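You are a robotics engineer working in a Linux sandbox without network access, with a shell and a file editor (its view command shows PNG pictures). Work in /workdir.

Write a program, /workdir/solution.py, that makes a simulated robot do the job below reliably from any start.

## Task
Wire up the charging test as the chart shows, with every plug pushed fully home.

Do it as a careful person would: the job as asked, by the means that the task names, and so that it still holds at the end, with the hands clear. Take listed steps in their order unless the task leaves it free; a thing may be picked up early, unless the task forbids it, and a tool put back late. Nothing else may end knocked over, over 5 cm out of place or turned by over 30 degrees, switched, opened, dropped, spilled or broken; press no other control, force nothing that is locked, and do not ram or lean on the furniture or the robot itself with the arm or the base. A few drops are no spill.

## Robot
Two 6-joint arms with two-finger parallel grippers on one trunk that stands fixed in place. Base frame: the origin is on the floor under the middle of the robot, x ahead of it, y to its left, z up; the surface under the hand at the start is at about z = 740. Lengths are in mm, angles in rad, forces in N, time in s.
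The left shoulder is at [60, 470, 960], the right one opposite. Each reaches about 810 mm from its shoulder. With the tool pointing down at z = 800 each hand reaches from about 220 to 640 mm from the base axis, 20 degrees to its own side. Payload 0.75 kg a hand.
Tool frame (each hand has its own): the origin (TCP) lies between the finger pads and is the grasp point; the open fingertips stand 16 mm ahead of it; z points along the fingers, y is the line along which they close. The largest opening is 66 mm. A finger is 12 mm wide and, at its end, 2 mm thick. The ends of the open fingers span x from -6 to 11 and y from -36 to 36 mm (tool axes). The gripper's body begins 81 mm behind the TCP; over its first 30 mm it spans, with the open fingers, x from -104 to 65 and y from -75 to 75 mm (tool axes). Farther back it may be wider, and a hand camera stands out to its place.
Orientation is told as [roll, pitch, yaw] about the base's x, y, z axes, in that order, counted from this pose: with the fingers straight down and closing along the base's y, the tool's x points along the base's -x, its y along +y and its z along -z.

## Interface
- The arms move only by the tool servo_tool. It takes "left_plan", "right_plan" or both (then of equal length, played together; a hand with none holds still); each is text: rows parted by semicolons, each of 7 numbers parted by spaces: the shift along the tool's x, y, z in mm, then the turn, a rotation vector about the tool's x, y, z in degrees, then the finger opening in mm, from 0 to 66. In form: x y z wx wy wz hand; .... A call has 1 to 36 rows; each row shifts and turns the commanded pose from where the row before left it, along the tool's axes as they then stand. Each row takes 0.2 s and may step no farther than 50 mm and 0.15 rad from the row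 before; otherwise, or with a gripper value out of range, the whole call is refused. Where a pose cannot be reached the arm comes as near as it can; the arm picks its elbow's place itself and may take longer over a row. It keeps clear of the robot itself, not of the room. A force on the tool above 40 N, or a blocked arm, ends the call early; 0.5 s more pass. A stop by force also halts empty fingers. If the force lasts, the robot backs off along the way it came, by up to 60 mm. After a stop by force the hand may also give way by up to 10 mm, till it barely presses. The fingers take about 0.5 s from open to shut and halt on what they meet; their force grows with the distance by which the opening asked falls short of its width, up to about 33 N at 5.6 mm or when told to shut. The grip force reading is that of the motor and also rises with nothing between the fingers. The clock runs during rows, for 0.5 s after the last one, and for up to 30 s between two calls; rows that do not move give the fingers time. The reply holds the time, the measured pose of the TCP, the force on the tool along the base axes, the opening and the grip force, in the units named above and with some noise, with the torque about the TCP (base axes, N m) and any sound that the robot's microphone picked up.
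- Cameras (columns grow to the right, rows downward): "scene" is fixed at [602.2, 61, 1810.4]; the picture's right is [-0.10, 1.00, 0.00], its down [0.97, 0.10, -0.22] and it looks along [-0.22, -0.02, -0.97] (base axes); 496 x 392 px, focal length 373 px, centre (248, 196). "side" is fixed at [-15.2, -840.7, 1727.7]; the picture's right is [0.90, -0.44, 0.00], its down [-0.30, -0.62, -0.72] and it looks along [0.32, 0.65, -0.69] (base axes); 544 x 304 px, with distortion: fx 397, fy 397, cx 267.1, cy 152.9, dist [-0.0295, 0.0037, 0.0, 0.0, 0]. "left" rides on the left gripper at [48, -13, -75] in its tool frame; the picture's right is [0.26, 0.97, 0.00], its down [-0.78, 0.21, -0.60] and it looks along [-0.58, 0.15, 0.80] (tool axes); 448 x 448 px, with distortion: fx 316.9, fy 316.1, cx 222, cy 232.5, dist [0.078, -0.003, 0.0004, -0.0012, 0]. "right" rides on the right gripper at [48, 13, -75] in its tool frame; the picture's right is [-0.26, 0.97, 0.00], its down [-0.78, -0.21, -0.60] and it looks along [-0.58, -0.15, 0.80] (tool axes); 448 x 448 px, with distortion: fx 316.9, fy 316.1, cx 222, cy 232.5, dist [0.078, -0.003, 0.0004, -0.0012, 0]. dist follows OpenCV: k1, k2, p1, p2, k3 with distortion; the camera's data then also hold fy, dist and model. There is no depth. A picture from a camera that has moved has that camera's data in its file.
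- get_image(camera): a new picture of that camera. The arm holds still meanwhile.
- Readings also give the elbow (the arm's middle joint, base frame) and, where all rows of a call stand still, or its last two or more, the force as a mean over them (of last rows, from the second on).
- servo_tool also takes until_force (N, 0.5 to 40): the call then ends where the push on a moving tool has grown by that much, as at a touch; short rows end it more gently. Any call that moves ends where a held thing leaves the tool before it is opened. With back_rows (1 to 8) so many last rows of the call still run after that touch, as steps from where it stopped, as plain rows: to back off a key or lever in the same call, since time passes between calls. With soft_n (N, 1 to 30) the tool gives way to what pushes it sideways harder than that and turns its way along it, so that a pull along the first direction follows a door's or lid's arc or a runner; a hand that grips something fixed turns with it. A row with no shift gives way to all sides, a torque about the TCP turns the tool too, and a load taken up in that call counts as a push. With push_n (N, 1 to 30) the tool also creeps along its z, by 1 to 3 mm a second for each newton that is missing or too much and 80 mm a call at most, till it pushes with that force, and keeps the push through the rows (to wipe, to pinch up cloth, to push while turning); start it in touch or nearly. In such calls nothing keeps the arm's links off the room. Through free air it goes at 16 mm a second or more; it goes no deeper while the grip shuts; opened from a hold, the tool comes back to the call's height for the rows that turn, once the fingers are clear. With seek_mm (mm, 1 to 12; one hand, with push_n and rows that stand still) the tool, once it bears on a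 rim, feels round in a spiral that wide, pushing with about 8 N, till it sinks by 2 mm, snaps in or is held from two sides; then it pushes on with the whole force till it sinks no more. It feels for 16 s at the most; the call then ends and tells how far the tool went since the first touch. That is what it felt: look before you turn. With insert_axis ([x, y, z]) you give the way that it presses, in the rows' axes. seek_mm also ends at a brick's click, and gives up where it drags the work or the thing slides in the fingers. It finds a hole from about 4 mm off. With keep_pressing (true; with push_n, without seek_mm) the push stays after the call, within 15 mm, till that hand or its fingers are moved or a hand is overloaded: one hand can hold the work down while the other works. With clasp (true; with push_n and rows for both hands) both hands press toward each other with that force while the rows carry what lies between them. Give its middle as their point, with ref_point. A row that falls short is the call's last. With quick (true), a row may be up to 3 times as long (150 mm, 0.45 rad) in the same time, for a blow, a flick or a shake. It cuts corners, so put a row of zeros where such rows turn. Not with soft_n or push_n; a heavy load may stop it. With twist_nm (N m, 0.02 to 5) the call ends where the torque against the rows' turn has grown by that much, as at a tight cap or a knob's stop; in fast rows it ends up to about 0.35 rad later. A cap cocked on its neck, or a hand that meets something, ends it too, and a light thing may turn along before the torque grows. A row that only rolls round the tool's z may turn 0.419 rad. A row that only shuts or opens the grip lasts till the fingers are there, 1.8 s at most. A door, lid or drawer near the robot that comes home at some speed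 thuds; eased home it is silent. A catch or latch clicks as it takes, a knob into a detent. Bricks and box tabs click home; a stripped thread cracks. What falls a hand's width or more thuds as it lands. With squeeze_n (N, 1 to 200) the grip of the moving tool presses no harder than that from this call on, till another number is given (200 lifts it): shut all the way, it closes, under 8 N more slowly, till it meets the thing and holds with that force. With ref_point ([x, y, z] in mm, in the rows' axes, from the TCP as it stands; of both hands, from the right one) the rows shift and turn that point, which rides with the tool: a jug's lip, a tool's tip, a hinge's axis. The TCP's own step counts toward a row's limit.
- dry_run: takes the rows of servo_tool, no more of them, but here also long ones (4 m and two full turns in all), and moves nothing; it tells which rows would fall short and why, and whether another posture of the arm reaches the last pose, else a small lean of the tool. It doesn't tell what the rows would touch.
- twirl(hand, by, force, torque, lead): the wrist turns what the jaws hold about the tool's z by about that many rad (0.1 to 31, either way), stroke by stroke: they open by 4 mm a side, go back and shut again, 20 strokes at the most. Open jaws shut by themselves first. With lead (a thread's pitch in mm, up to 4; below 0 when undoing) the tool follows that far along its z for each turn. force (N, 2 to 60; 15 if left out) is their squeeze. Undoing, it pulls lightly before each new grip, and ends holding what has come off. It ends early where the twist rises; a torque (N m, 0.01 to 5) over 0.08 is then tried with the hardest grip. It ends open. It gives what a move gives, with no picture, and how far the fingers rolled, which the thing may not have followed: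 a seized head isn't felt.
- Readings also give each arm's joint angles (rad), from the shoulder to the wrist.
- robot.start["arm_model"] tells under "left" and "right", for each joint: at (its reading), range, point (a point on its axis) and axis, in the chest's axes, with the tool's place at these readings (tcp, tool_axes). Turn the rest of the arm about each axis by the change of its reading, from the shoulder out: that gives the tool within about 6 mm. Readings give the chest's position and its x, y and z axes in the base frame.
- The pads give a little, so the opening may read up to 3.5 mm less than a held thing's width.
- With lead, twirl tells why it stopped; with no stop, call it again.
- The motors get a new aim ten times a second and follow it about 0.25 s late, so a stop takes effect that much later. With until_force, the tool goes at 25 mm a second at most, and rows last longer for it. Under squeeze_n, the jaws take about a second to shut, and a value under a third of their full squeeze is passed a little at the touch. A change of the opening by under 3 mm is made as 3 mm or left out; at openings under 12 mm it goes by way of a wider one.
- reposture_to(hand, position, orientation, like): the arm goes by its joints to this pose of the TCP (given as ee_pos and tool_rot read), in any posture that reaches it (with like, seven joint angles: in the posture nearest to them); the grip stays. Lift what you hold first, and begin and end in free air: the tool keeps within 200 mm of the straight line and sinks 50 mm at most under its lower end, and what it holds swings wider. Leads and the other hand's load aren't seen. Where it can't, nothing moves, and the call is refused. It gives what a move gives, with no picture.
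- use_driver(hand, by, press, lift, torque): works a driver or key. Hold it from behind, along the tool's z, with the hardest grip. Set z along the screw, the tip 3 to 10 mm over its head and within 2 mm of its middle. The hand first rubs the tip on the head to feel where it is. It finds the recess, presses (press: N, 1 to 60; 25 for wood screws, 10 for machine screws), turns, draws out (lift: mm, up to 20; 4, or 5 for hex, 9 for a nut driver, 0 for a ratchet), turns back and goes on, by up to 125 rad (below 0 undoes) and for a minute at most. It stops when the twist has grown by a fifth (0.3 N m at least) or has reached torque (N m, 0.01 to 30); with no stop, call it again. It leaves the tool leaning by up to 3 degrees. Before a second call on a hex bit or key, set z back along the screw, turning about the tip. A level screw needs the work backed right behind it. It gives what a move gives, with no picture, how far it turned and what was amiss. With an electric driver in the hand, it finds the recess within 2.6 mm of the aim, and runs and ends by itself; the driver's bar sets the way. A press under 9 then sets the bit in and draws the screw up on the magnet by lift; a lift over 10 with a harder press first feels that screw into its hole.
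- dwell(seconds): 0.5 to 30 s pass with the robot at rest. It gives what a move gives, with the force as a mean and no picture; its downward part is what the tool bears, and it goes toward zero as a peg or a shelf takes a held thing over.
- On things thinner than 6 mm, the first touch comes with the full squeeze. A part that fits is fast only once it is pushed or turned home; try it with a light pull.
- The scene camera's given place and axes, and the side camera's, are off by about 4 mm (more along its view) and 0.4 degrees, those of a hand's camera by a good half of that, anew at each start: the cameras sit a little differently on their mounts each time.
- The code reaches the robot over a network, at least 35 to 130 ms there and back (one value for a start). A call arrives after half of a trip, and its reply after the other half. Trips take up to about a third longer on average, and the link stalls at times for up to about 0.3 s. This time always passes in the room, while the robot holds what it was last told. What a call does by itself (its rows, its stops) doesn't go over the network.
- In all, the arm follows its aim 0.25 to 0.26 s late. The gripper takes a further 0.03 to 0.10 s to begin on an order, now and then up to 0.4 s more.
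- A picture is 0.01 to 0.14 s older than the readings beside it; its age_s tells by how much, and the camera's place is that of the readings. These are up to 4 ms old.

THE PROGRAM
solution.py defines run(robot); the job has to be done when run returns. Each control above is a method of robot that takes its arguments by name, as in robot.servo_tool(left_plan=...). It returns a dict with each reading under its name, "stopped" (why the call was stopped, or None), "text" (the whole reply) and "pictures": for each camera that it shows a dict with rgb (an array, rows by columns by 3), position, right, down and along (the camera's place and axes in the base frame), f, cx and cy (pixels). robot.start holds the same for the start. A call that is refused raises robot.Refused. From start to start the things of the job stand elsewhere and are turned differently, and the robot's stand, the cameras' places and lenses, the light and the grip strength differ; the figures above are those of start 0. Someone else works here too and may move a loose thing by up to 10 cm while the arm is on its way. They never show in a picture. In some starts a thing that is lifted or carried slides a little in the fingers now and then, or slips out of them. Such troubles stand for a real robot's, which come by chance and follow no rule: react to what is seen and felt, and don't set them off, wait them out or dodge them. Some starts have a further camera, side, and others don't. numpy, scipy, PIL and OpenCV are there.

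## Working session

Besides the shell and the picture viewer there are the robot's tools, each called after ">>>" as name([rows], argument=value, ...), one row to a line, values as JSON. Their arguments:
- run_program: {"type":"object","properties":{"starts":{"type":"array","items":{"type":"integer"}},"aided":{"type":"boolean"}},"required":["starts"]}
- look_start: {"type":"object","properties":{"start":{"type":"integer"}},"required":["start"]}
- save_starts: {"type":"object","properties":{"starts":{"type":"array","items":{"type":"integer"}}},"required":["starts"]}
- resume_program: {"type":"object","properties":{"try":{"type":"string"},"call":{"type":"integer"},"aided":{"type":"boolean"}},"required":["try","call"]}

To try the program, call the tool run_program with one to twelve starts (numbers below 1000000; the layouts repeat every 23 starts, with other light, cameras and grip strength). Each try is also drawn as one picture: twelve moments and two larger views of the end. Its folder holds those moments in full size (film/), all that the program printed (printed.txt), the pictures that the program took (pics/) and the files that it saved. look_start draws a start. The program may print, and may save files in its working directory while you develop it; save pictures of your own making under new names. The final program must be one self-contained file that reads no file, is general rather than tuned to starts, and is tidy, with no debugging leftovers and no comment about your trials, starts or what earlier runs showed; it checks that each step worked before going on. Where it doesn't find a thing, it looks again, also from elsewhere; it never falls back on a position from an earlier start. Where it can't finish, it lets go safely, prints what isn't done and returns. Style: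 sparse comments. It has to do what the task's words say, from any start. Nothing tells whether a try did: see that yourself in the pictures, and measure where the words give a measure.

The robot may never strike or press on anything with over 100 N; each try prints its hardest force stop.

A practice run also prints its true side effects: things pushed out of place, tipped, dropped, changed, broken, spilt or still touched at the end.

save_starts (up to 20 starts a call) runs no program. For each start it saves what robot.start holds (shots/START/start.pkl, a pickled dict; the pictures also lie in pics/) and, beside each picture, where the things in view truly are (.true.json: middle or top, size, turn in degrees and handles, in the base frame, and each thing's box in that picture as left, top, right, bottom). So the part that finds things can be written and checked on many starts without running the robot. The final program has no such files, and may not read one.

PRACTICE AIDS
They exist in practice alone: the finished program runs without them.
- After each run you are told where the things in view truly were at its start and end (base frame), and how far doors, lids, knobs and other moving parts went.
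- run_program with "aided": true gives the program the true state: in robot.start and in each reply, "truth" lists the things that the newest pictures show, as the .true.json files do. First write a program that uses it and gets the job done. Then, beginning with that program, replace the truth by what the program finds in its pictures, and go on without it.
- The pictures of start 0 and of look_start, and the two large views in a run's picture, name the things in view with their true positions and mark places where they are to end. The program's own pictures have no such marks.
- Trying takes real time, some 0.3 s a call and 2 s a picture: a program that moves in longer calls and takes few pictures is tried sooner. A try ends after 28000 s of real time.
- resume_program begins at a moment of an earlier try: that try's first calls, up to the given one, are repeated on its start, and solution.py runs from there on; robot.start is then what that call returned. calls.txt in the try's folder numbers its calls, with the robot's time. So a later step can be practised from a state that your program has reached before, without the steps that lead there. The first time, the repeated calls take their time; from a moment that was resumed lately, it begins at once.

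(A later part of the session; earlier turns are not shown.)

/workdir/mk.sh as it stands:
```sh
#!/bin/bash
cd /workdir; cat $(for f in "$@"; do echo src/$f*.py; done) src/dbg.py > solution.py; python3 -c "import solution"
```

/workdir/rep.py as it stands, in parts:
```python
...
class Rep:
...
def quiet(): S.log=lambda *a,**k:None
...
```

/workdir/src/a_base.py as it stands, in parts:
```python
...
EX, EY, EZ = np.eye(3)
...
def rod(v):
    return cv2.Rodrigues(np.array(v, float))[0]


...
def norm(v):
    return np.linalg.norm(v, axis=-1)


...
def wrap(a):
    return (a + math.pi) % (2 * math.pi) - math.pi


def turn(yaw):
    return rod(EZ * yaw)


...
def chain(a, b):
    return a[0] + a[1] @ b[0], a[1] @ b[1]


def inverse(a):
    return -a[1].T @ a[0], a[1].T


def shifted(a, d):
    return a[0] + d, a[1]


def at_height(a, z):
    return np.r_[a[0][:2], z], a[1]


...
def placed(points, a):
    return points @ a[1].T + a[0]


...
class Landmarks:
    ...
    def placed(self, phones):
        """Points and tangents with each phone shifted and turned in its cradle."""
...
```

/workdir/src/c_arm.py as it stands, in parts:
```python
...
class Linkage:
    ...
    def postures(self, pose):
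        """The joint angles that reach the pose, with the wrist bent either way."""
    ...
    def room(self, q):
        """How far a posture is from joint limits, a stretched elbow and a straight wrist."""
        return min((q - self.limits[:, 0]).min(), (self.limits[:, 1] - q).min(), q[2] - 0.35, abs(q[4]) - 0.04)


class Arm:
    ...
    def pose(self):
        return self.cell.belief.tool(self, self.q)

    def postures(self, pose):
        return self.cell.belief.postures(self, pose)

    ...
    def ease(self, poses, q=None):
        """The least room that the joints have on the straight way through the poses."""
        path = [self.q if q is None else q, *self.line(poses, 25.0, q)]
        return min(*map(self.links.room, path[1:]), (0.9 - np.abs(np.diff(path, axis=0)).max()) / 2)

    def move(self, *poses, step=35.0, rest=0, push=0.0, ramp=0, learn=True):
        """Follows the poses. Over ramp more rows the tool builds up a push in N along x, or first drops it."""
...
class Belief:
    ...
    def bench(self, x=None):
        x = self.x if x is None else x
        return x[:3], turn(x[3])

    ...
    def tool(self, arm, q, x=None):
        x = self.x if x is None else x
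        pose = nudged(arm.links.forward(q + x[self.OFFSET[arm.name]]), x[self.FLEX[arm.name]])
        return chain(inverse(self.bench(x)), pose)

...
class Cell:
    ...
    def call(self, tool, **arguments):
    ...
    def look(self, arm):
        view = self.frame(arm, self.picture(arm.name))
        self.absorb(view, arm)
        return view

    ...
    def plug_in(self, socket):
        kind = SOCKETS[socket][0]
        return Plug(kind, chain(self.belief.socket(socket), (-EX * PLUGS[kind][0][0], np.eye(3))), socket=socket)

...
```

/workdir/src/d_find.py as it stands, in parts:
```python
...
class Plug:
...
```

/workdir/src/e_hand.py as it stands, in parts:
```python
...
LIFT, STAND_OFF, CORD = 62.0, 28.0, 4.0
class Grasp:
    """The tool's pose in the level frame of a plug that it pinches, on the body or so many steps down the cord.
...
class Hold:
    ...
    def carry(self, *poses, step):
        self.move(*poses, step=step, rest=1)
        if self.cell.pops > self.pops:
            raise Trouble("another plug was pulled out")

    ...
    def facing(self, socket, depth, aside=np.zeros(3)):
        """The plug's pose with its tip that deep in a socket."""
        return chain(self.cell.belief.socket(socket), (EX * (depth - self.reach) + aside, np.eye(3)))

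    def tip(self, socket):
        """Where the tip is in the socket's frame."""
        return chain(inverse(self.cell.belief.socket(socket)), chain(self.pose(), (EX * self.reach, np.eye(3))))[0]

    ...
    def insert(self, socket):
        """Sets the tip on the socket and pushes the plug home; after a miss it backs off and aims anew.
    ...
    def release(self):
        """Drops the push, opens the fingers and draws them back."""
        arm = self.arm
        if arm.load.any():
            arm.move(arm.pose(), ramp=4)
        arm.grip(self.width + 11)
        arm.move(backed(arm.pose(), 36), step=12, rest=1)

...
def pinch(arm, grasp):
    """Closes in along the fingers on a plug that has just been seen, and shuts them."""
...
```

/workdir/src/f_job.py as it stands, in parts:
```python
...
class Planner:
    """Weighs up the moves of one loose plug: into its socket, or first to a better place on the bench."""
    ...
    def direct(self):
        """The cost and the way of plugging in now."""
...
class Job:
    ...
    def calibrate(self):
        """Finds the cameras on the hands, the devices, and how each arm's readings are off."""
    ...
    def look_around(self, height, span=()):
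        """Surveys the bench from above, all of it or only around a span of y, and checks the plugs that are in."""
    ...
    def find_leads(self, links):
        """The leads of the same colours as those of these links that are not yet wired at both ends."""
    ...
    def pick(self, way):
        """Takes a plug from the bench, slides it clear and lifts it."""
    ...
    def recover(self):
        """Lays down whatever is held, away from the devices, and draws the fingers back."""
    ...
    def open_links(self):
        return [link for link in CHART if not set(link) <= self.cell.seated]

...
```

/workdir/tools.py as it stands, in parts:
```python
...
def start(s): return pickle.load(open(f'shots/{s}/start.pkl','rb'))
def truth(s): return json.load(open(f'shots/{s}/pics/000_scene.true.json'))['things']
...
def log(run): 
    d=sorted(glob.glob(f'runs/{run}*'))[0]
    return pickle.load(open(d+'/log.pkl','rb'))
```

View /workdir/v/a.png

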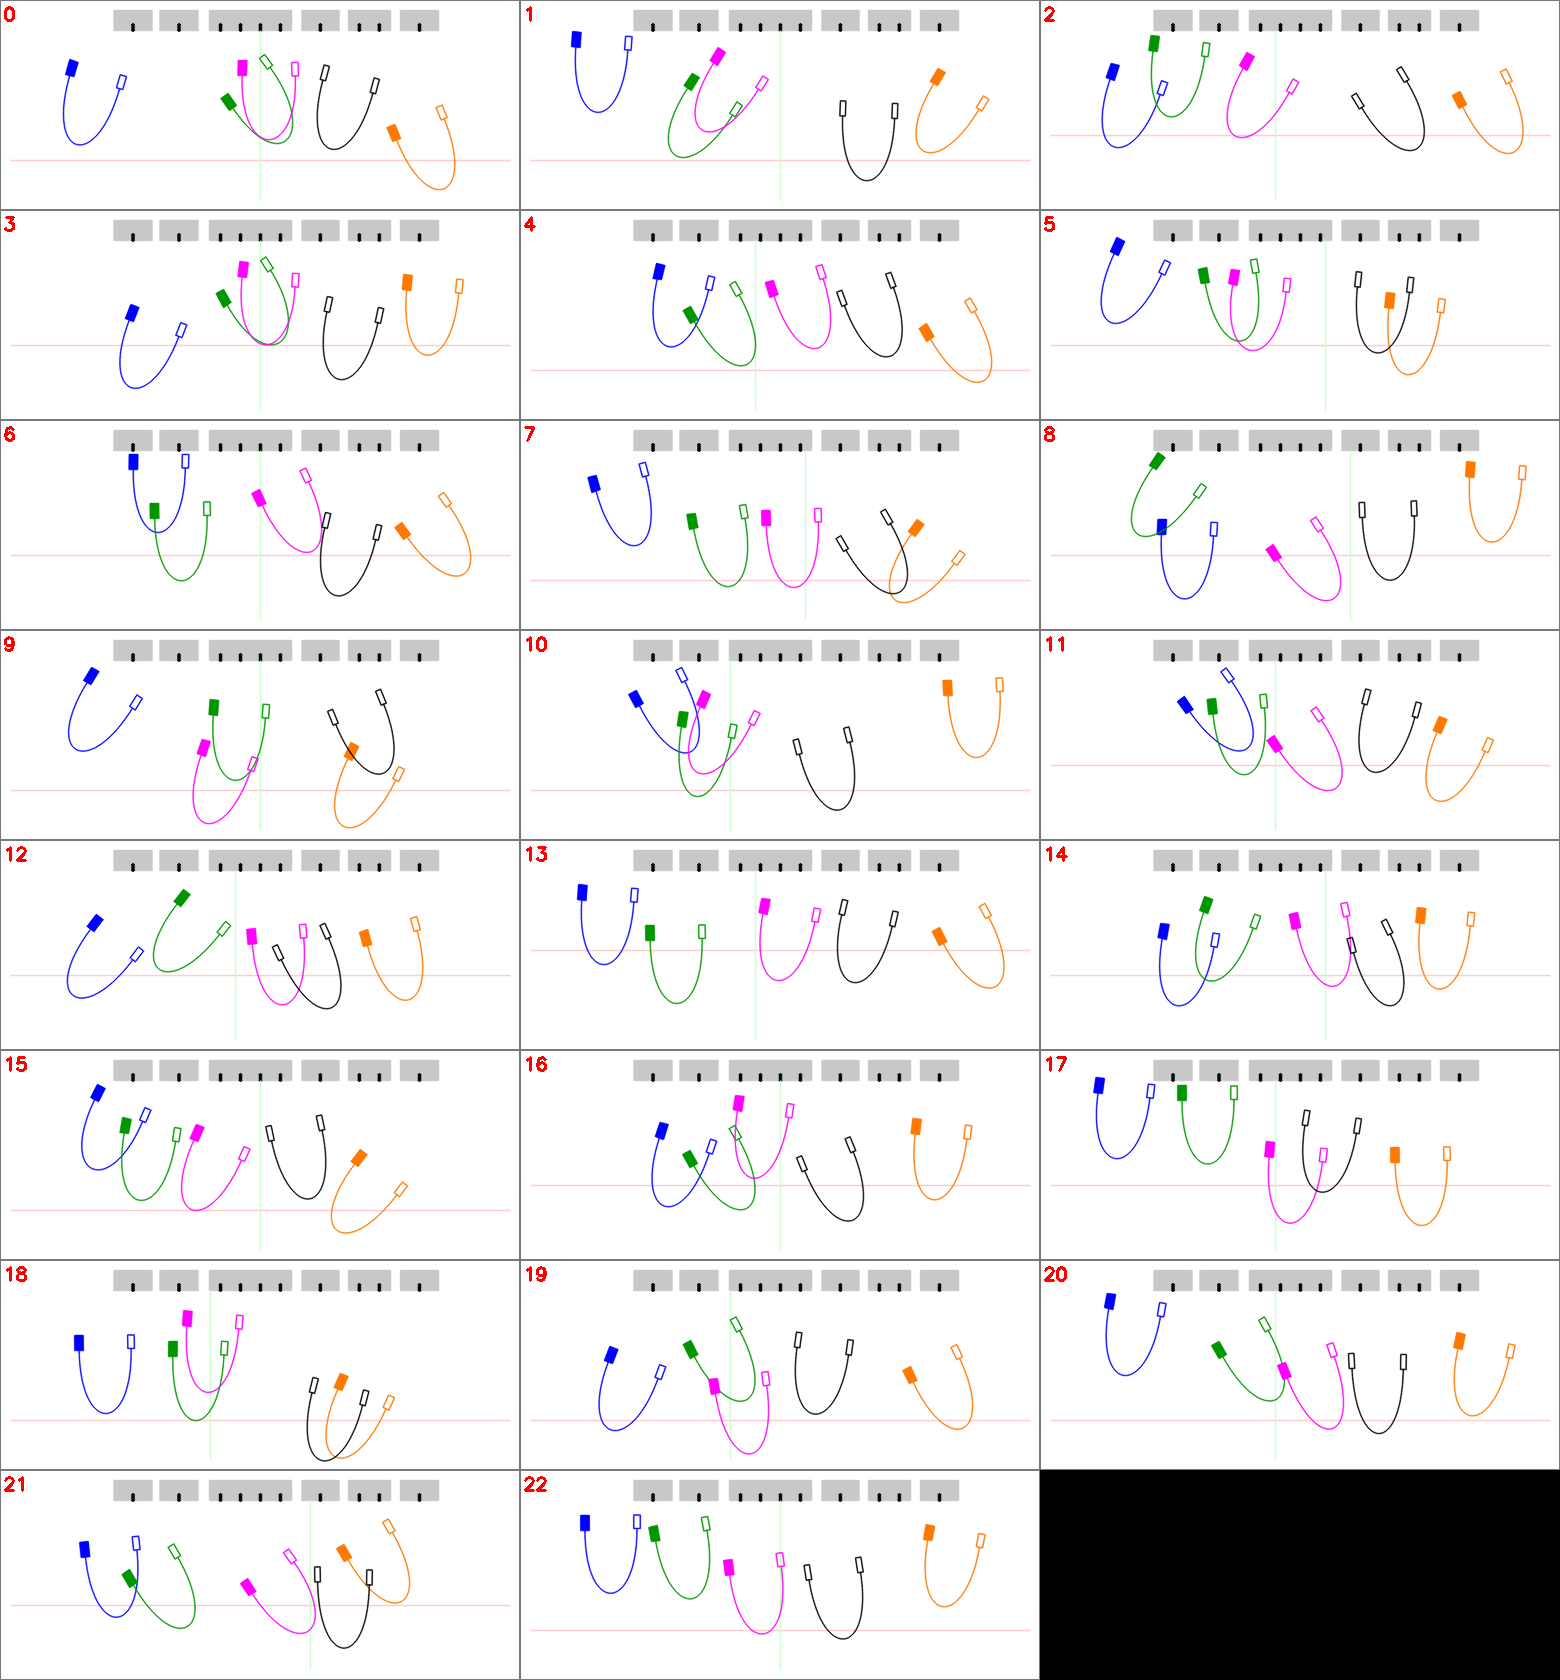

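```bash
cd /workdir; ./mk.sh a_ b_ c_ d_ e_ f_; cat > q20.py <<'E'
from rep import *
quiet()
R=Rep('018_start8');arm=R.cell.arms['left'];L=arm.links
print(L.shoulder,L.links,L.limits)
B=R.B;B.x[:]=0;B.x[2]=740
plug=S.Plug('wide',(np.zeros(3),np.eye(3)))
for tilt in (40,24):
  g=S.Grasp(plug,tilt)
  for z in (345,380):
    print('tilt',tilt,'z',z,' q4 / room; y=',list(range(-100,521,50)))
    for x in (290,340,390,440,490):
        row=[]
        for y in range(-100,521,50):
            qs=arm.postures(S.chain((np.array([x,y,z-0.]),np.eye(3)),g.pose))
            row.append('%4.2f/%5.2f/%5.2f'%(qs[0][4],L.room(qs[0]),L.room(qs[1])))
        print(x,' '.join(row))
E
python3 q20.py; ls runs/025_start3 runs/025_start3/film; grep -n "pop\|heard" runs/025_start3/calls.txt runs/022_start3/calls.txt | head
```

```text
[ 60.1 470.  960.1] [[  0.     0.     0.  ]
 [ 59.54  -0.   300.01]
 [  0.     0.   300.07]
 [  0.     0.     0.  ]
 [  0.     0.   199.74]
 [  0.     0.     0.  ]] [[-3.05  3.05]
 [-1.82  1.22]
 [ 0.03  3.11]
 [-3.05  3.05]
 [-1.83  2.2 ]
 [-3.05  3.05]]
tilt 40 z 345  q4 / room; y= [-100, -50, 0, 50, 100, 150, 200, 250, 300, 350, 400, 450, 500]
290 1.83/-0.15/-0.15 1.78/ 0.03/ 0.03 1.57/ 0.62/ 0.27 1.47/ 0.73/ 0.36 1.41/ 0.79/ 0.43 1.36/ 0.84/ 0.47 1.33/ 0.87/ 0.51 1.30/ 0.90/ 0.53 1.27/ 0.93/ 0.55 1.24/ 0.92/ 0.48 1.17/ 0.86/ 0.35 1.09/ 0.83/ 0.07 1.10/ 0.83/ 0.14
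340 1.77/-0.15/-0.15 1.79/-0.15/-0.15 1.53/ 0.53/ 0.30 1.42/ 0.78/ 0.41 1.34/ 0.86/ 0.49 1.28/ 0.92/ 0.55 1.23/ 0.97/ 0.56 1.18/ 1.02/ 0.54 1.14/ 1.06/ 0.49 1.08/ 0.98/ 0.40 1.02/ 0.93/ 0.25 0.97/ 0.90/ 0.02 0.98/ 0.91/ 0.07
390 1.72/-0.15/-0.15 1.73/-0.15/-0.15 1.53/ 0.37/ 0.30 1.39/ 0.74/ 0.44 1.29/ 0.90/ 0.54 1.22/ 0.98/ 0.54 1.15/ 1.04/ 0.52 1.10/ 1.06/ 0.49 1.04/ 1.00/ 0.43 0.98/ 0.94/ 0.34 0.93/ 0.89/ 0.19 0.89/ 0.85/-0.00 0.90/ 0.86/ 0.04
440 1.67/-0.15/-0.15 1.68/-0.15/-0.15 1.62/ 0.01/ 0.01 1.38/ 0.58/ 0.45 1.27/ 0.86/ 0.51 1.18/ 1.02/ 0.50 1.11/ 1.07/ 0.48 1.04/ 1.00/ 0.44 0.97/ 0.93/ 0.38 0.92/ 0.88/ 0.28 0.87/ 0.83/ 0.15 0.85/ 0.81/-0.02 0.85/ 0.81/ 0.02
490 1.62/-0.15/-0.15 1.62/-0.15/-0.15 1.63/-0.15/-0.15 1.43/ 0.32/ 0.32 1.27/ 0.68/ 0.47 1.17/ 0.91/ 0.45 1.08/ 1.04/ 0.43 1.01/ 0.97/ 0.39 0.95/ 0.91/ 0.32 0.89/ 0.85/ 0.23 0.85/ 0.81/ 0.11 0.83/ 0.79/-0.03 0.83/ 0.79/ 0.00
tilt 40 z 380  q4 / room; y= [-100, -50, 0, 50, 100, 150, 200, 250, 300, 350, 400, 450, 500]
290 1.86/-0.15/-0.15 1.88/-0.15/-0.15 1.68/ 0.44/ 0.15 1.57/ 0.63/ 0.26 1.50/ 0.70/ 0.33 1.45/ 0.75/ 0.38 1.42/ 0.78/ 0.42 1.39/ 0.81/ 0.44 1.37/ 0.83/ 0.47 1.33/ 0.87/ 0.47 1.26/ 0.94/ 0.33 1.19/ 0.94/ 0.06 1.20/ 0.95/ 0.13
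340 1.81/-0.15/-0.15 1.83/-0.15/-0.15 1.66/ 0.31/ 0.17 1.52/ 0.68/ 0.31 1.44/ 0.76/ 0.40 1.37/ 0.83/ 0.46 1.32/ 0.88/ 0.51 1.28/ 0.92/ 0.51 1.23/ 0.97/ 0.46 1.18/ 1.02/ 0.38 1.12/ 1.05/ 0.23 1.08/ 1.03/ 0.01 1.09/ 1.03/ 0.06
390 1.76/-0.15/-0.15 1.77/-0.15/-0.15 1.72/ 0.01/ 0.01 1.50/ 0.58/ 0.33 1.39/ 0.81/ 0.44 1.32/ 0.88/ 0.52 1.25/ 0.95/ 0.50 1.19/ 1.01/ 0.46 1.14/ 1.06/ 0.40 1.08/ 1.04/ 0.31 1.04/ 1.00/ 0.17 1.01/ 0.97/-0.01 1.01/ 0.97/ 0.03
440 1.71/-0.15/-0.15 1.71/-0.15/-0.15 1.72/-0.15/-0.15 1.51/ 0.38/ 0.32 1.38/ 0.71/ 0.46 1.28/ 0.92/ 0.48 1.21/ 0.99/ 0.45 1.14/ 1.06/ 0.41 1.08/ 1.04/ 0.34 1.03/ 0.99/ 0.25 0.99/ 0.95/ 0.13 0.96/ 0.92/-0.02 0.97/ 0.93/ 0.01
490 1.66/-0.15/-0.15 1.66/-0.15/-0.15 1.67/-0.15/-0.15 1.67/-0.15/-0.15 1.39/ 0.50/ 0.44 1.28/ 0.77/ 0.43 1.19/ 0.96/ 0.40 1.12/ 1.08/ 0.36 1.05/ 1.01/ 0.29 1.00/ 0.96/ 0.21 0.96/ 0.92/ 0.10 0.94/ 0.90/-0.03 0.95/ 0.91/-0.01
tilt 24 z 345  q4 / room; y= [-100, -50, 0, 50, 100, 150, 200, 250, 300, 350, 400, 450, 500]
290 1.93/-0.15/-0.15 1.96/-0.15/-0.15 1.76/ 0.34/ 0.08 1.61/ 0.59/ 0.22 1.52/ 0.68/ 0.30 1.47/ 0.73/ 0.30 1.43/ 0.77/ 0.28 1.40/ 0.80/ 0.27 1.39/ 0.81/ 0.23 1.37/ 0.83/ 0.18 1.35/ 0.84/ 0.10 1.34/ 0.86/-0.03 1.34/ 0.86/-0.00
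340 1.89/-0.15/-0.15 1.91/-0.15/-0.15 1.83/ 0.09/ 0.01 1.61/ 0.59/ 0.22 1.51/ 0.69/ 0.28 1.44/ 0.76/ 0.27 1.39/ 0.81/ 0.26 1.35/ 0.85/ 0.23 1.32/ 0.88/ 0.19 1.30/ 0.90/ 0.14 1.28/ 0.92/ 0.06 1.27/ 0.93/-0.04 1.27/ 0.93/-0.02
390 1.85/-0.15/-0.15 1.87/-0.15/-0.15 1.89/-0.15/-0.15 1.65/ 0.40/ 0.18 1.52/ 0.68/ 0.26 1.43/ 0.77/ 0.25 1.37/ 0.83/ 0.23 1.32/ 0.88/ 0.20 1.28/ 0.92/ 0.16 1.25/ 0.95/ 0.10 1.23/ 0.97/ 0.03 1.22/ 0.98/-0.05 1.22/ 0.97/-0.03
440 1.82/-0.15/-0.15 1.83/-0.15/-0.15 1.85/-0.15/-0.15 1.81/-0.05/-0.05 1.56/ 0.52/ 0.24 1.45/ 0.75/ 0.22 1.37/ 0.83/ 0.20 1.32/ 0.88/ 0.17 1.27/ 0.93/ 0.13 1.24/ 0.96/ 0.08 1.22/ 0.98/ 0.01 1.21/ 0.99/-0.06 1.21/ 0.99/-0.04
490 1.78/-0.15/-0.15 1.79/-0.15/-0.15 1.80/-0.15/-0.15 1.82/-0.15/-0.15 1.68/ 0.16/ 0.15 1.51/ 0.55/ 0.19 1.41/ 0.77/ 0.17 1.34/ 0.86/ 0.14 1.29/ 0.91/ 0.10 1.25/ 0.95/ 0.05 1.23/ 0.97/-0.00 1.22/ 0.98/-0.06 1.22/ 0.98/-0.05
tilt 24 z 380  q4 / room; y= [-100, -50, 0, 50, 100, 150, 200, 250, 300, 350, 400, 450, 500]
290 1.97/-0.15/-0.15 2.00/-0.15/-0.16 2.03/-0.15/-0.19 1.74/ 0.46/ 0.09 1.64/ 0.56/ 0.19 1.58/ 0.62/ 0.25 1.54/ 0.66/ 0.28 1.51/ 0.69/ 0.26 1.49/ 0.70/ 0.23 1.48/ 0.72/ 0.18 1.46/ 0.74/ 0.09 1.45/ 0.75/-0.03 1.45/ 0.75/-0.00
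340 1.93/-0.15/-0.15 1.96/-0.15/-0.15 1.98/-0.15/-0.15 1.76/ 0.38/ 0.08 1.63/ 0.57/ 0.20 1.55/ 0.65/ 0.27 1.50/ 0.70/ 0.25 1.46/ 0.74/ 0.23 1.43/ 0.77/ 0.19 1.41/ 0.79/ 0.13 1.39/ 0.81/ 0.05 1.38/ 0.82/-0.04 1.38/ 0.82/-0.02
390 1.89/-0.15/-0.15 1.91/-0.15/-0.15 1.93/-0.15/-0.15 1.86/ 0.06/-0.02 1.65/ 0.55/ 0.18 1.55/ 0.65/ 0.24 1.48/ 0.72/ 0.22 1.43/ 0.77/ 0.19 1.40/ 0.80/ 0.15 1.37/ 0.83/ 0.10 1.35/ 0.85/ 0.03 1.34/ 0.86/-0.05 1.34/ 0.86/-0.04
440 1.86/-0.15/-0.15 1.87/-0.15/-0.15 1.89/-0.15/-0.15 1.91/-0.15/-0.15 1.72/ 0.28/ 0.11 1.58/ 0.61/ 0.22 1.49/ 0.71/ 0.19 1.43/ 0.77/ 0.16 1.39/ 0.81/ 0.12 1.36/ 0.84/ 0.07 1.33/ 0.86/ 0.01 1.32/ 0.88/-0.06 1.32/ 0.87/-0.04
490 1.82/-0.15/-0.15 1.83/-0.15/-0.15 1.85/-0.15/-0.15 1.86/-0.15/-0.15 1.88/-0.15/-0.15 1.67/ 0.31/ 0.17 1.54/ 0.59/ 0.17 1.46/ 0.73/ 0.14 1.41/ 0.79/ 0.10 1.37/ 0.83/ 0.05 1.35/ 0.85/-0.00 1.34/ 0.86/-0.06 1.34/ 0.86/-0.05
runs/025_start3:
calls.txt
film
film.png
log.pkl
pics
printed.txt
s_0003_after.jpg
s_0007_above.jpg
s_0011_at.jpg
s_0015_hand.jpg
s_0020_hand.jpg
s_0025_after.jpg
say.txt
solution.py

runs/025_start3/film:
00_1582s.png
01_1582s.png
02_1582s.png
03_1582s.png
04_1582s.png
05_1582s.png
06_1629s.png
07_1629s.png
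08_1629s.png
09_1629s.png
10_1629s.png
11_1629s.png
```

```bash
cd /workdir; python3 - <<'E'
import cv2,glob,numpy as np
fs=['runs/018_start3/film/'+sorted(__import__('os').listdir('runs/018_start3/film'))[-1],'runs/025_start3/film/00_1582s.png','runs/025_start3/film/11_1629s.png','runs/025_start3/s_0003_after.jpg']
ims=[cv2.imread(f) for f in fs];print([i.shape for i in ims])
ims=[cv2.resize(i,(760,int(i.shape[0]*760/i.shape[1])))[:560] for i in ims]
ims=[cv2.copyMakeBorder(i,0,560-i.shape[0],0,0,0) for i in ims]
cv2.imwrite('v/a.jpg',np.vstack([np.hstack(ims[:2]),np.hstack(ims[2:])]))
E
tail -5 runs/018_start3/calls.txt; grep -n "HUB 2" runs/018_start3/say.txt | tail -8 | cut -c1-150; head -c 1500 runs/025_start3/printed.txt
```

```text
[(400, 640, 3), (400, 640, 3), (400, 640, 3), (896, 896, 3)]
2251 4121.7 s servo_tool
2252 4122.9 s servo_tool
2253 4124.1 s servo_tool
2254 4125.6 s servo_tool
2255 4129.2 s servo_tool
2421:[2133]   gap HUB 2 0.88 0.89 out 0.2 skew 1 [0.27 0.08]
2446:[2133]   lead ('HUB 2', 0, 1.0) (array([-139.,   32.]), -36, 0.77) cost -1 margin 20
2461:[2168]   gap HUB 2 0.88 0.89 out 0.3 skew 1 [0.29 0.07]
2486:[2168]   lead ('HUB 2', 0, 1.0) (array([-180.,   26.]), -60, 0.81) cost -4 margin 55
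2501:[2202]   gap HUB 2 0.86 0.90 out 0.3 skew 1 [0.29 0.08]
2526:[2202]   lead ('HUB 2', 0, 1.0) (array([-139.,    1.]), -31, 0.77) cost 5 margin 43
2540:[2237]   gap HUB 2 0.84 0.89 out 0.3 skew 1 [0.35 0.06]
2565:[2237]   lead ('HUB 2', 0, 1.0) (array([-164.,   28.]), -49, 0.82) cost -3 margin 53
```

View /workdir/v/a.jpg

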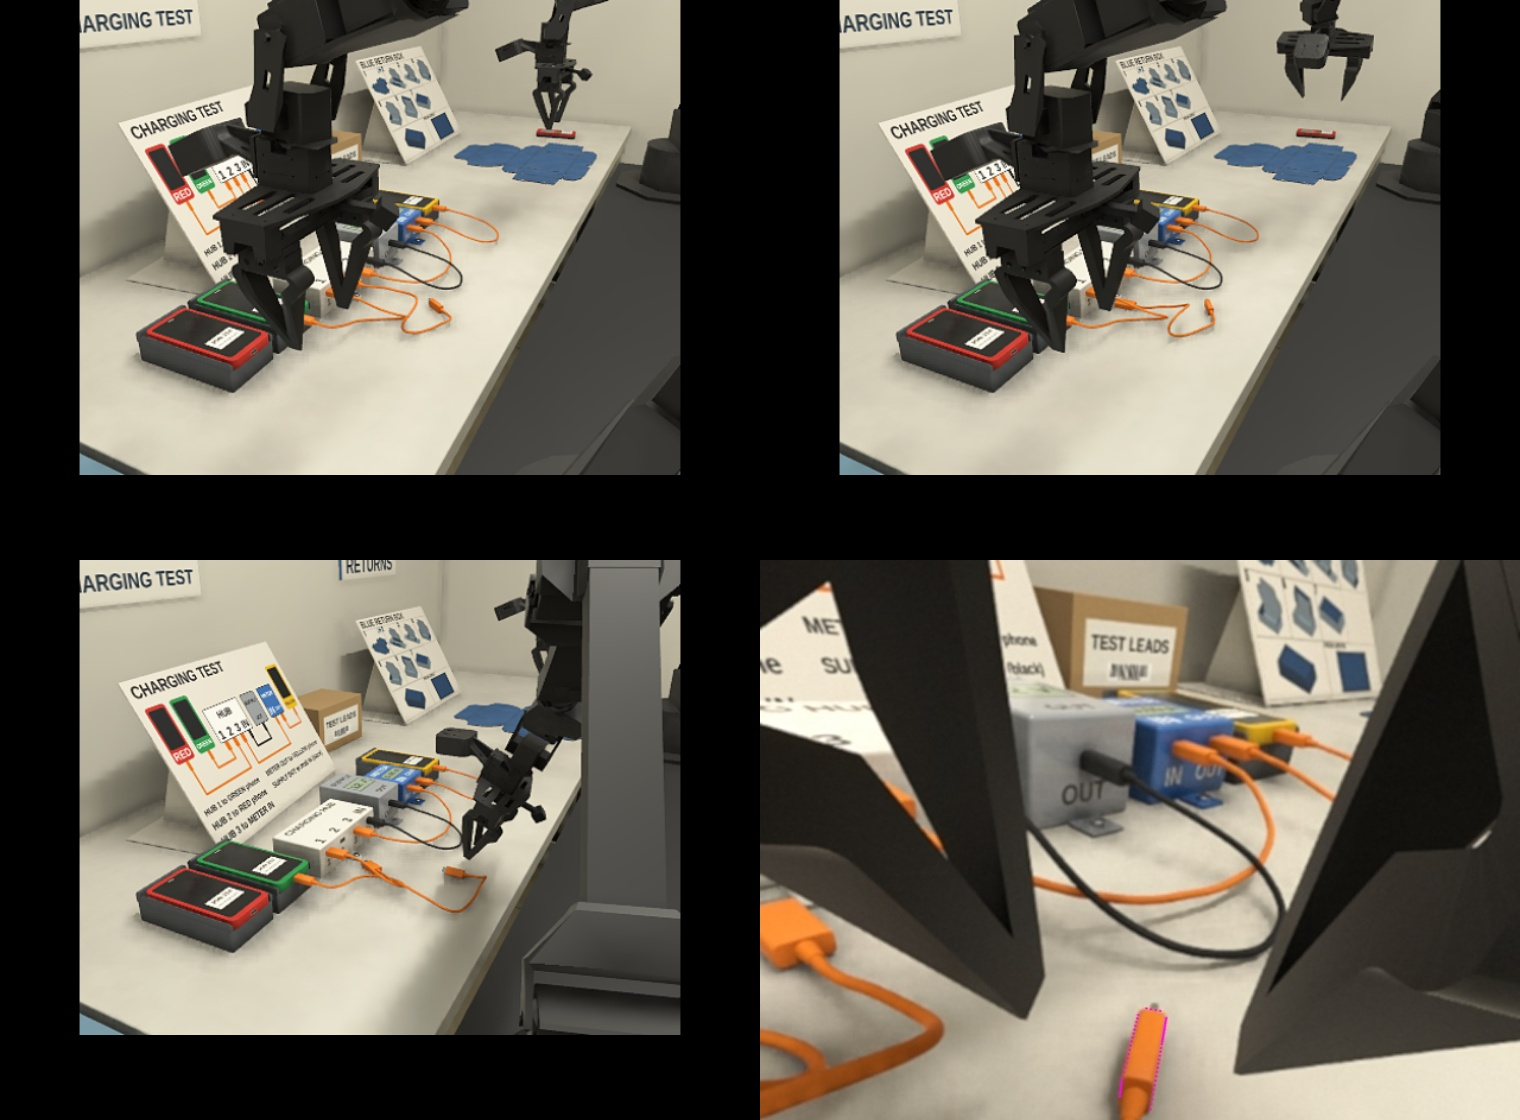

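```bash
cd /workdir; grep -n "SEATED" runs/018_start3/say.txt; python3 -c "import mujoco" ; cat > src/y3.py <<'E'


def truth_of(job, kind, near):
    for cam in ('side', 'scene'):
        if cam in job.cell.robot.start['pictures']:
            r = job.cell.call('get_image', camera=cam)
            things = r['truth']['things'] if isinstance(r['truth'], dict) else r['truth']
            c = [(placed(np.array(t['centre']), inverse(job.cell.belief.bench())), t) for t in things if t['name'].startswith(kind)]
            c = [x for x in c if norm(x[0][:2] - near) < 150 and all(norm(x[0] - o) > 12 for o in job.others) and norm(x[0] - job.hold.pose()[0]) > 25]
            if c:
                p, t = min(c, key=lambda x: norm(x[0][:2] - near))
                return p.round(0), 'yaw', round(math.degrees(wrap(math.radians(t['yaw'] + 90)))), 'tilt', t['tilt']
    return (None,)


def run(robot):
    job = Job(robot)
    cell = job.cell
    job.calibrate()
    job.look_around(240)
    found = job.find_leads(job.open_links())
    mode = int(abs(robot.start['left_ee_pos'][0]) * 10) % 1 or MODES.get(round(cell.belief.x[0] / 50), 0)
    if mode == 0:
        lead = min((l for l in found if l[0].kind == 'wide'), key=lambda l: l[0].pose[0][1])
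        plug, socket, side = lead[0], 'METER OUT', -1
    elif mode == 1:
        lead = max((l for l in found if l[0].kind == 'wide'), key=lambda l: l[0].pose[0][1])
        plug, socket, side = lead[1], 'RED phone', 1
    else:
        lead = next(l for l in found if l[0].kind == 'round')
        plug, socket, side = max(lead[:2], key=lambda p: p.pose[0][1]), 'SUPPLY OUT', -1
    log('mode', mode)
    job.others = [p.pose[0] for l in found if l is not lead for p in l[:2]]
    _, way = Planner(job, plug, socket).direct()
    hold = job.pick(way)
    arm = hold.arm
    goal = at_height(hold.facing(socket, -STAND_OFF), 40)
    last = plug.mate.pose[0][:2]
    cases = [(-190, 100, 0, 0), (-190, 100, 30, 0), (-190, 100, 30, 0.4), (-190, 100, 30, -0.4), (-130, 120, 30, 0), (-130, 120, 30, 0.4), (-130, 120, 30, -0.4),
             (-190, 40, 0, 0), (-190, 10, 0, 0), (-230, 100, 0, 0), (-230, 40, 0, 0), (-150, 30, 0, 0), (-70, 130, 0, 0), (-190, -20, 0, 0), (-190, 100, 0, 0)]
    for x, dy, pitch, yaw in cases:
        R = turn(yaw * side) @ rod(-EY * math.radians(pitch))
        off = turn(yaw * side) @ [55 - 0.6 * pitch, 0, 0]
        spot = np.array([x, goal[0][1] + dy * side, 0])
        land = spot + off + EZ * (335 + 0.7 * pitch), R
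        top = np.r_[last + [55, 0], 345], np.eye(3)
        e = arm.ease([hold.tool(p) for p in (top, land, goal)])
        if e < 0.05:
            top = land
            e = arm.ease([hold.tool(p) for p in (top, land, goal)])
        if e < 0.05:
            log('skip', x, dy, pitch, yaw, e)
            continue
        hold.carry(top, step=25)
        hold.move(land, step=15, rest=8)
        a = truth_of(job, plug.mate.kind, spot[:2])
        hold.carry(goal, step=20)
        b = truth_of(job, plug.mate.kind, spot[:2])
        log('RESULT', x, dy, pitch, yaw, 'hang', a[0] is not None and (a[0] - land[0]) @ turn(yaw * side), a[1:], 'lies', b[0] is not None and b[0] - EY * goal[0][1], b[1:])
        last = spot[:2] if b[0] is None else b[0][:2]
    if mode != 1:
        hold.insert(socket)
        log('inserted', cell.snaps)
        hold.release()
        way.grasp.plug = cell.plug_in(socket)
        cell.look(arm)
        hold = job.hold = pinch(arm, way.grasp)
        hold.look(0.7, [2, 0.5, 2])
        for force in (10, 15, 20, 25, 30):
            r = hold.move(shifted(hold.pose(), -EX * 2), push=-force, ramp=2)
            log('pull', force, hold.tip(socket), arm.force, cell.pops, arm.width)
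            if cell.pops:
                break
        hold.move(hold.facing(socket, -STAND_OFF), ramp=2)
        hold.look(1, [2, 2, 2])
    job.recover()

MODES = {11: 0, 10: 1, 9: 2}
E
./mk.sh a_ b_ c_ d_ e_ f_ y3; grep -n "round plug\|barrel\|\"name\"" shots/0/pics/000_scene.true.json | head -0; python3 -c "
from tools import *
print([t['name'] for t in truth(0)])"
```

```text
170:[139] SEATED METER IN
311:[292] SEATED HUB 3
374:[342] SEATED METER OUT
423:[386] SEATED YELLOW phone
536:[469] SEATED SUPPLY OUT
579:[507] SEATED HUB IN
628:[557] SEATED GREEN phone
671:[592] SEATED HUB 1
1029:[902] SEATED HUB 2
['charging lead', 'wide plug', 'narrow plug', 'charging lead', 'wide plug', 'narrow plug', 'charging lead', 'wide plug', 'narrow plug', 'charging lead', 'wide plug', 'narrow plug', 'power lead', 'round plug', 'round plug', 'cased phone']
```

>>> run_program(starts=[22,17,13], aided=true)

```text
start 22: the program ran to its end; ended at 276 s after 150 calls; force stops 0; side effects: none; picture: runs/026_start22/film.png
truly, at the start (base frame, mm): charging lead middle [409.0, 338.0, 742.0]; wide plug middle [497.0, 391.0, 744.0], turned -90.0 degrees; narrow plug middle [498.0, 287.0, 744.0], turned -90.0 degrees; charging lead middle [397.0, 185.0, 742.0]; wide plug middle [475.0, 253.0, 744.0], turned -80.0 degrees; narrow plug middle [494.0, 150.0, 744.0], turned -80.0 degrees; charging lead middle [327.0, 41.0, 742.0]; wide plug middle [408.0, 104.0, 744.0], turned -83.0 degrees; narrow plug middle [422.0, 1.0, 744.0], turned -82.0 degrees; charging lead middle [381.0, -335.0, 742.0]; wide plug middle [477.0, -298.0, 744.0], turned -100.0 degrees; narrow plug middle [460.0, -401.0, 744.0], turned -100.0 degrees; power lead middle [317.0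, -119.0, 742.0]; round plug middle [398.0, -54.0, 745.0], turned -81.0 degrees; round plug middle [413.0, -157.0, 745.0], turned -81.0 degrees; cased phone middle [611.0, 163.0, 776.0], turned -90.0 degrees
truly, at the end (base frame, mm): charging lead middle [409.0, 338.0, 742.0]; wide plug middle [497.0, 391.0, 744.0], turned -90.0 degrees; narrow plug middle [498.0, 287.0, 744.0], turned -90.0 degrees; charging lead middle [397.0, 185.0, 742.0]; wide plug middle [475.0, 253.0, 744.0], turned -80.0 degrees; narrow plug middle [494.0, 150.0, 744.0], turned -80.0 degrees; charging lead middle [327.0, 41.0, 742.0]; wide plug middle [408.0, 104.0, 744.0], turned -83.0 degrees; narrow plug middle [422.0, 1.0, 744.0], turned -82.0 degrees; charging lead middle [336.0, -214.0, 743.0]; wide plug middle [442.0, -236.0, 746.0], turned -104.0 degrees; narrow plug middle [357.0, -306.0, 744.0], turned -139.0 degrees; power lead middle [316.0, -116.0, 742.0]; round plug middle [398.0, -54.0, 745.0], turned -81.0 degrees; round plug middle [412.0, -154.0, 745.0], turned -85.0 degrees; cased phone middle [611.0, -318.0, 776.0], turned -90.0 degrees

start 17: the program ran to its end; ended at 253 s after 128 calls; force stops 0; side effects: none; picture: runs/026_start17/film.png
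truly, at the start (base frame, mm): charging lead middle [387.0, 312.0, 742.0]; wide plug middle [482.0, 352.0, 744.0], turned -98.0 degrees; narrow plug middle [469.0, 249.0, 744.0], turned -97.0 degrees; charging lead middle [377.0, 134.0, 742.0]; wide plug middle [466.0, 187.0, 744.0], turned -90.0 degrees; narrow plug middle [466.0, 83.0, 744.0], turned -90.0 degrees; charging lead middle [259.0, -33.0, 743.0]; wide plug middle [353.0, 11.0, 744.0], turned -95.0 degrees; narrow plug middle [341.0, -96.0, 745.0], turned -97.0 degrees; charging lead middle [255.0, -294.0, 742.0]; wide plug middle [342.0, -239.0, 744.0], turned -89.0 degrees; narrow plug middle [344.0, -343.0, 744.0], turned -89.0 degrees; power lead middle [320.0, -100.0, 742.0]; round plug middle [417.0, -62.0, 745.0], turned -99.0 degrees; round plug middle [401.0, -165.0, 745.0], turned -99.0 degrees; cased phone middle [561.0, 113.0, 776.0], turned -90.0 degrees
truly, at the end (base frame, mm): charging lead middle [287.0, 176.0, 743.0]; wide plug middle [306.0, 269.0, 744.0], turned -43.0 degrees; narrow plug middle [389.0, 207.0, 746.0], turned -69.0 degrees; charging lead middle [377.0, 134.0, 742.0]; wide plug middle [466.0, 187.0, 744.0], turned -90.0 degrees; narrow plug middle [466.0, 83.0, 744.0], turned -90.0 degrees; charging lead middle [259.0, -33.0, 743.0]; wide plug middle [353.0, 11.0, 744.0], turned -95.0 degrees; narrow plug middle [341.0, -96.0, 745.0], turned -97.0 degrees; charging lead middle [255.0, -294.0, 742.0]; wide plug middle [342.0, -239.0, 744.0], turned -89.0 degrees; narrow plug middle [344.0, -343.0, 744.0], turned -89.0 degrees; power lead middle [320.0, -100.0, 742.0]; round plug middle [417.0, -62.0, 745.0], turned -99.0 degrees; round plug middle [401.0, -165.0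, 745.0], turned -99.0 degrees; cased phone middle [561.0, 205.0, 776.0], turned -90.0 degrees

start 13: the program crashed; ended at 332 s after 206 calls; force stops 0; side effects: ct power lead a is still touched; picture: runs/026_start13/film.png
truly, at the start (base frame, mm): charging lead middle [306.0, 300.0, 742.0]; wide plug middle [398.0, 346.0, 744.0], turned -94.0 degrees; narrow plug middle [391.0, 242.0, 744.0], turned -94.0 degrees; charging lead middle [228.0, 157.0, 742.0]; wide plug middle [316.0, 211.0, 744.0], turned -89.0 degrees; narrow plug middle [318.0, 107.0, 744.0], turned -89.0 degrees; charging lead middle [273.0, -55.0, 742.0]; wide plug middle [370.0, -19.0, 744.0], turned -101.0 degrees; narrow plug middle [351.0, -122.0, 744.0], turned -101.0 degrees; charging lead middle [256.0, -455.0, 742.0]; wide plug middle [309.0, -366.0, 744.0], turned -62.0 degrees; narrow plug middle [359.0, -458.0, 744.0], turned -62.0 degrees; power lead middle [269.0, -207.0, 742.0]; round plug middle [368.0, -177.0, 745.0], turned -103.0 degrees; round plug middle [345.0, -278.0, 745.0], turned -103.0 degrees; cased phone middle [511.0, 113.0, 776.0], turned -90.0 degrees
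truly, at the end (base frame, mm): charging lead middle [306.0, 300.0, 742.0]; wide plug middle [398.0, 346.0, 744.0], turned -94.0 degrees; narrow plug middle [391.0, 242.0, 744.0], turned -94.0 degrees; charging lead middle [228.0, 157.0, 742.0]; wide plug middle [316.0, 211.0, 744.0], turned -89.0 degrees; narrow plug middle [318.0, 107.0, 744.0], turned -89.0 degrees; charging lead middle [273.0, -55.0, 742.0]; wide plug middle [370.0, -19.0, 744.0], turned -101.0 degrees; narrow plug middle [351.0, -122.0, 744.0], turned -101.0 degrees; charging lead middle [256.0, -455.0, 742.0]; wide plug middle [309.0, -366.0, 744.0], turned -62.0 degrees; narrow plug middle [359.0, -458.0, 744.0], turned -62.0 degrees; power lead middle [308.0, -136.0, 753.0]; round plug middle [427.0, -170.0, 776.0], turned -90.0 degrees; round plug middle [263.0, -230.0, 745.0], turned -167.0 degrees; cased phone middle [511.0, -368.0, 776.0], turned -90.0 degrees
Traceback (most recent call last):
  File "solution.py", line 1985, in run
    try: _run(robot)
         ~~~~^^^^^^^
  File "solution.py", line 1938, in run
    hold.look(0.7, [2, 0.5, 2])
    ~~~~~~~~~^^^^^^^^^^^^^^^^^^
  File "solution.py", line 1330, in look
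    pose = self.refit(view, pose, spread(mm, degrees))
  File "solution.py", line 1350, in refit
    raise Trouble("the plug cannot be made out in the fingers")
<run_path>.Trouble: the plug cannot be made out in the fingers
```

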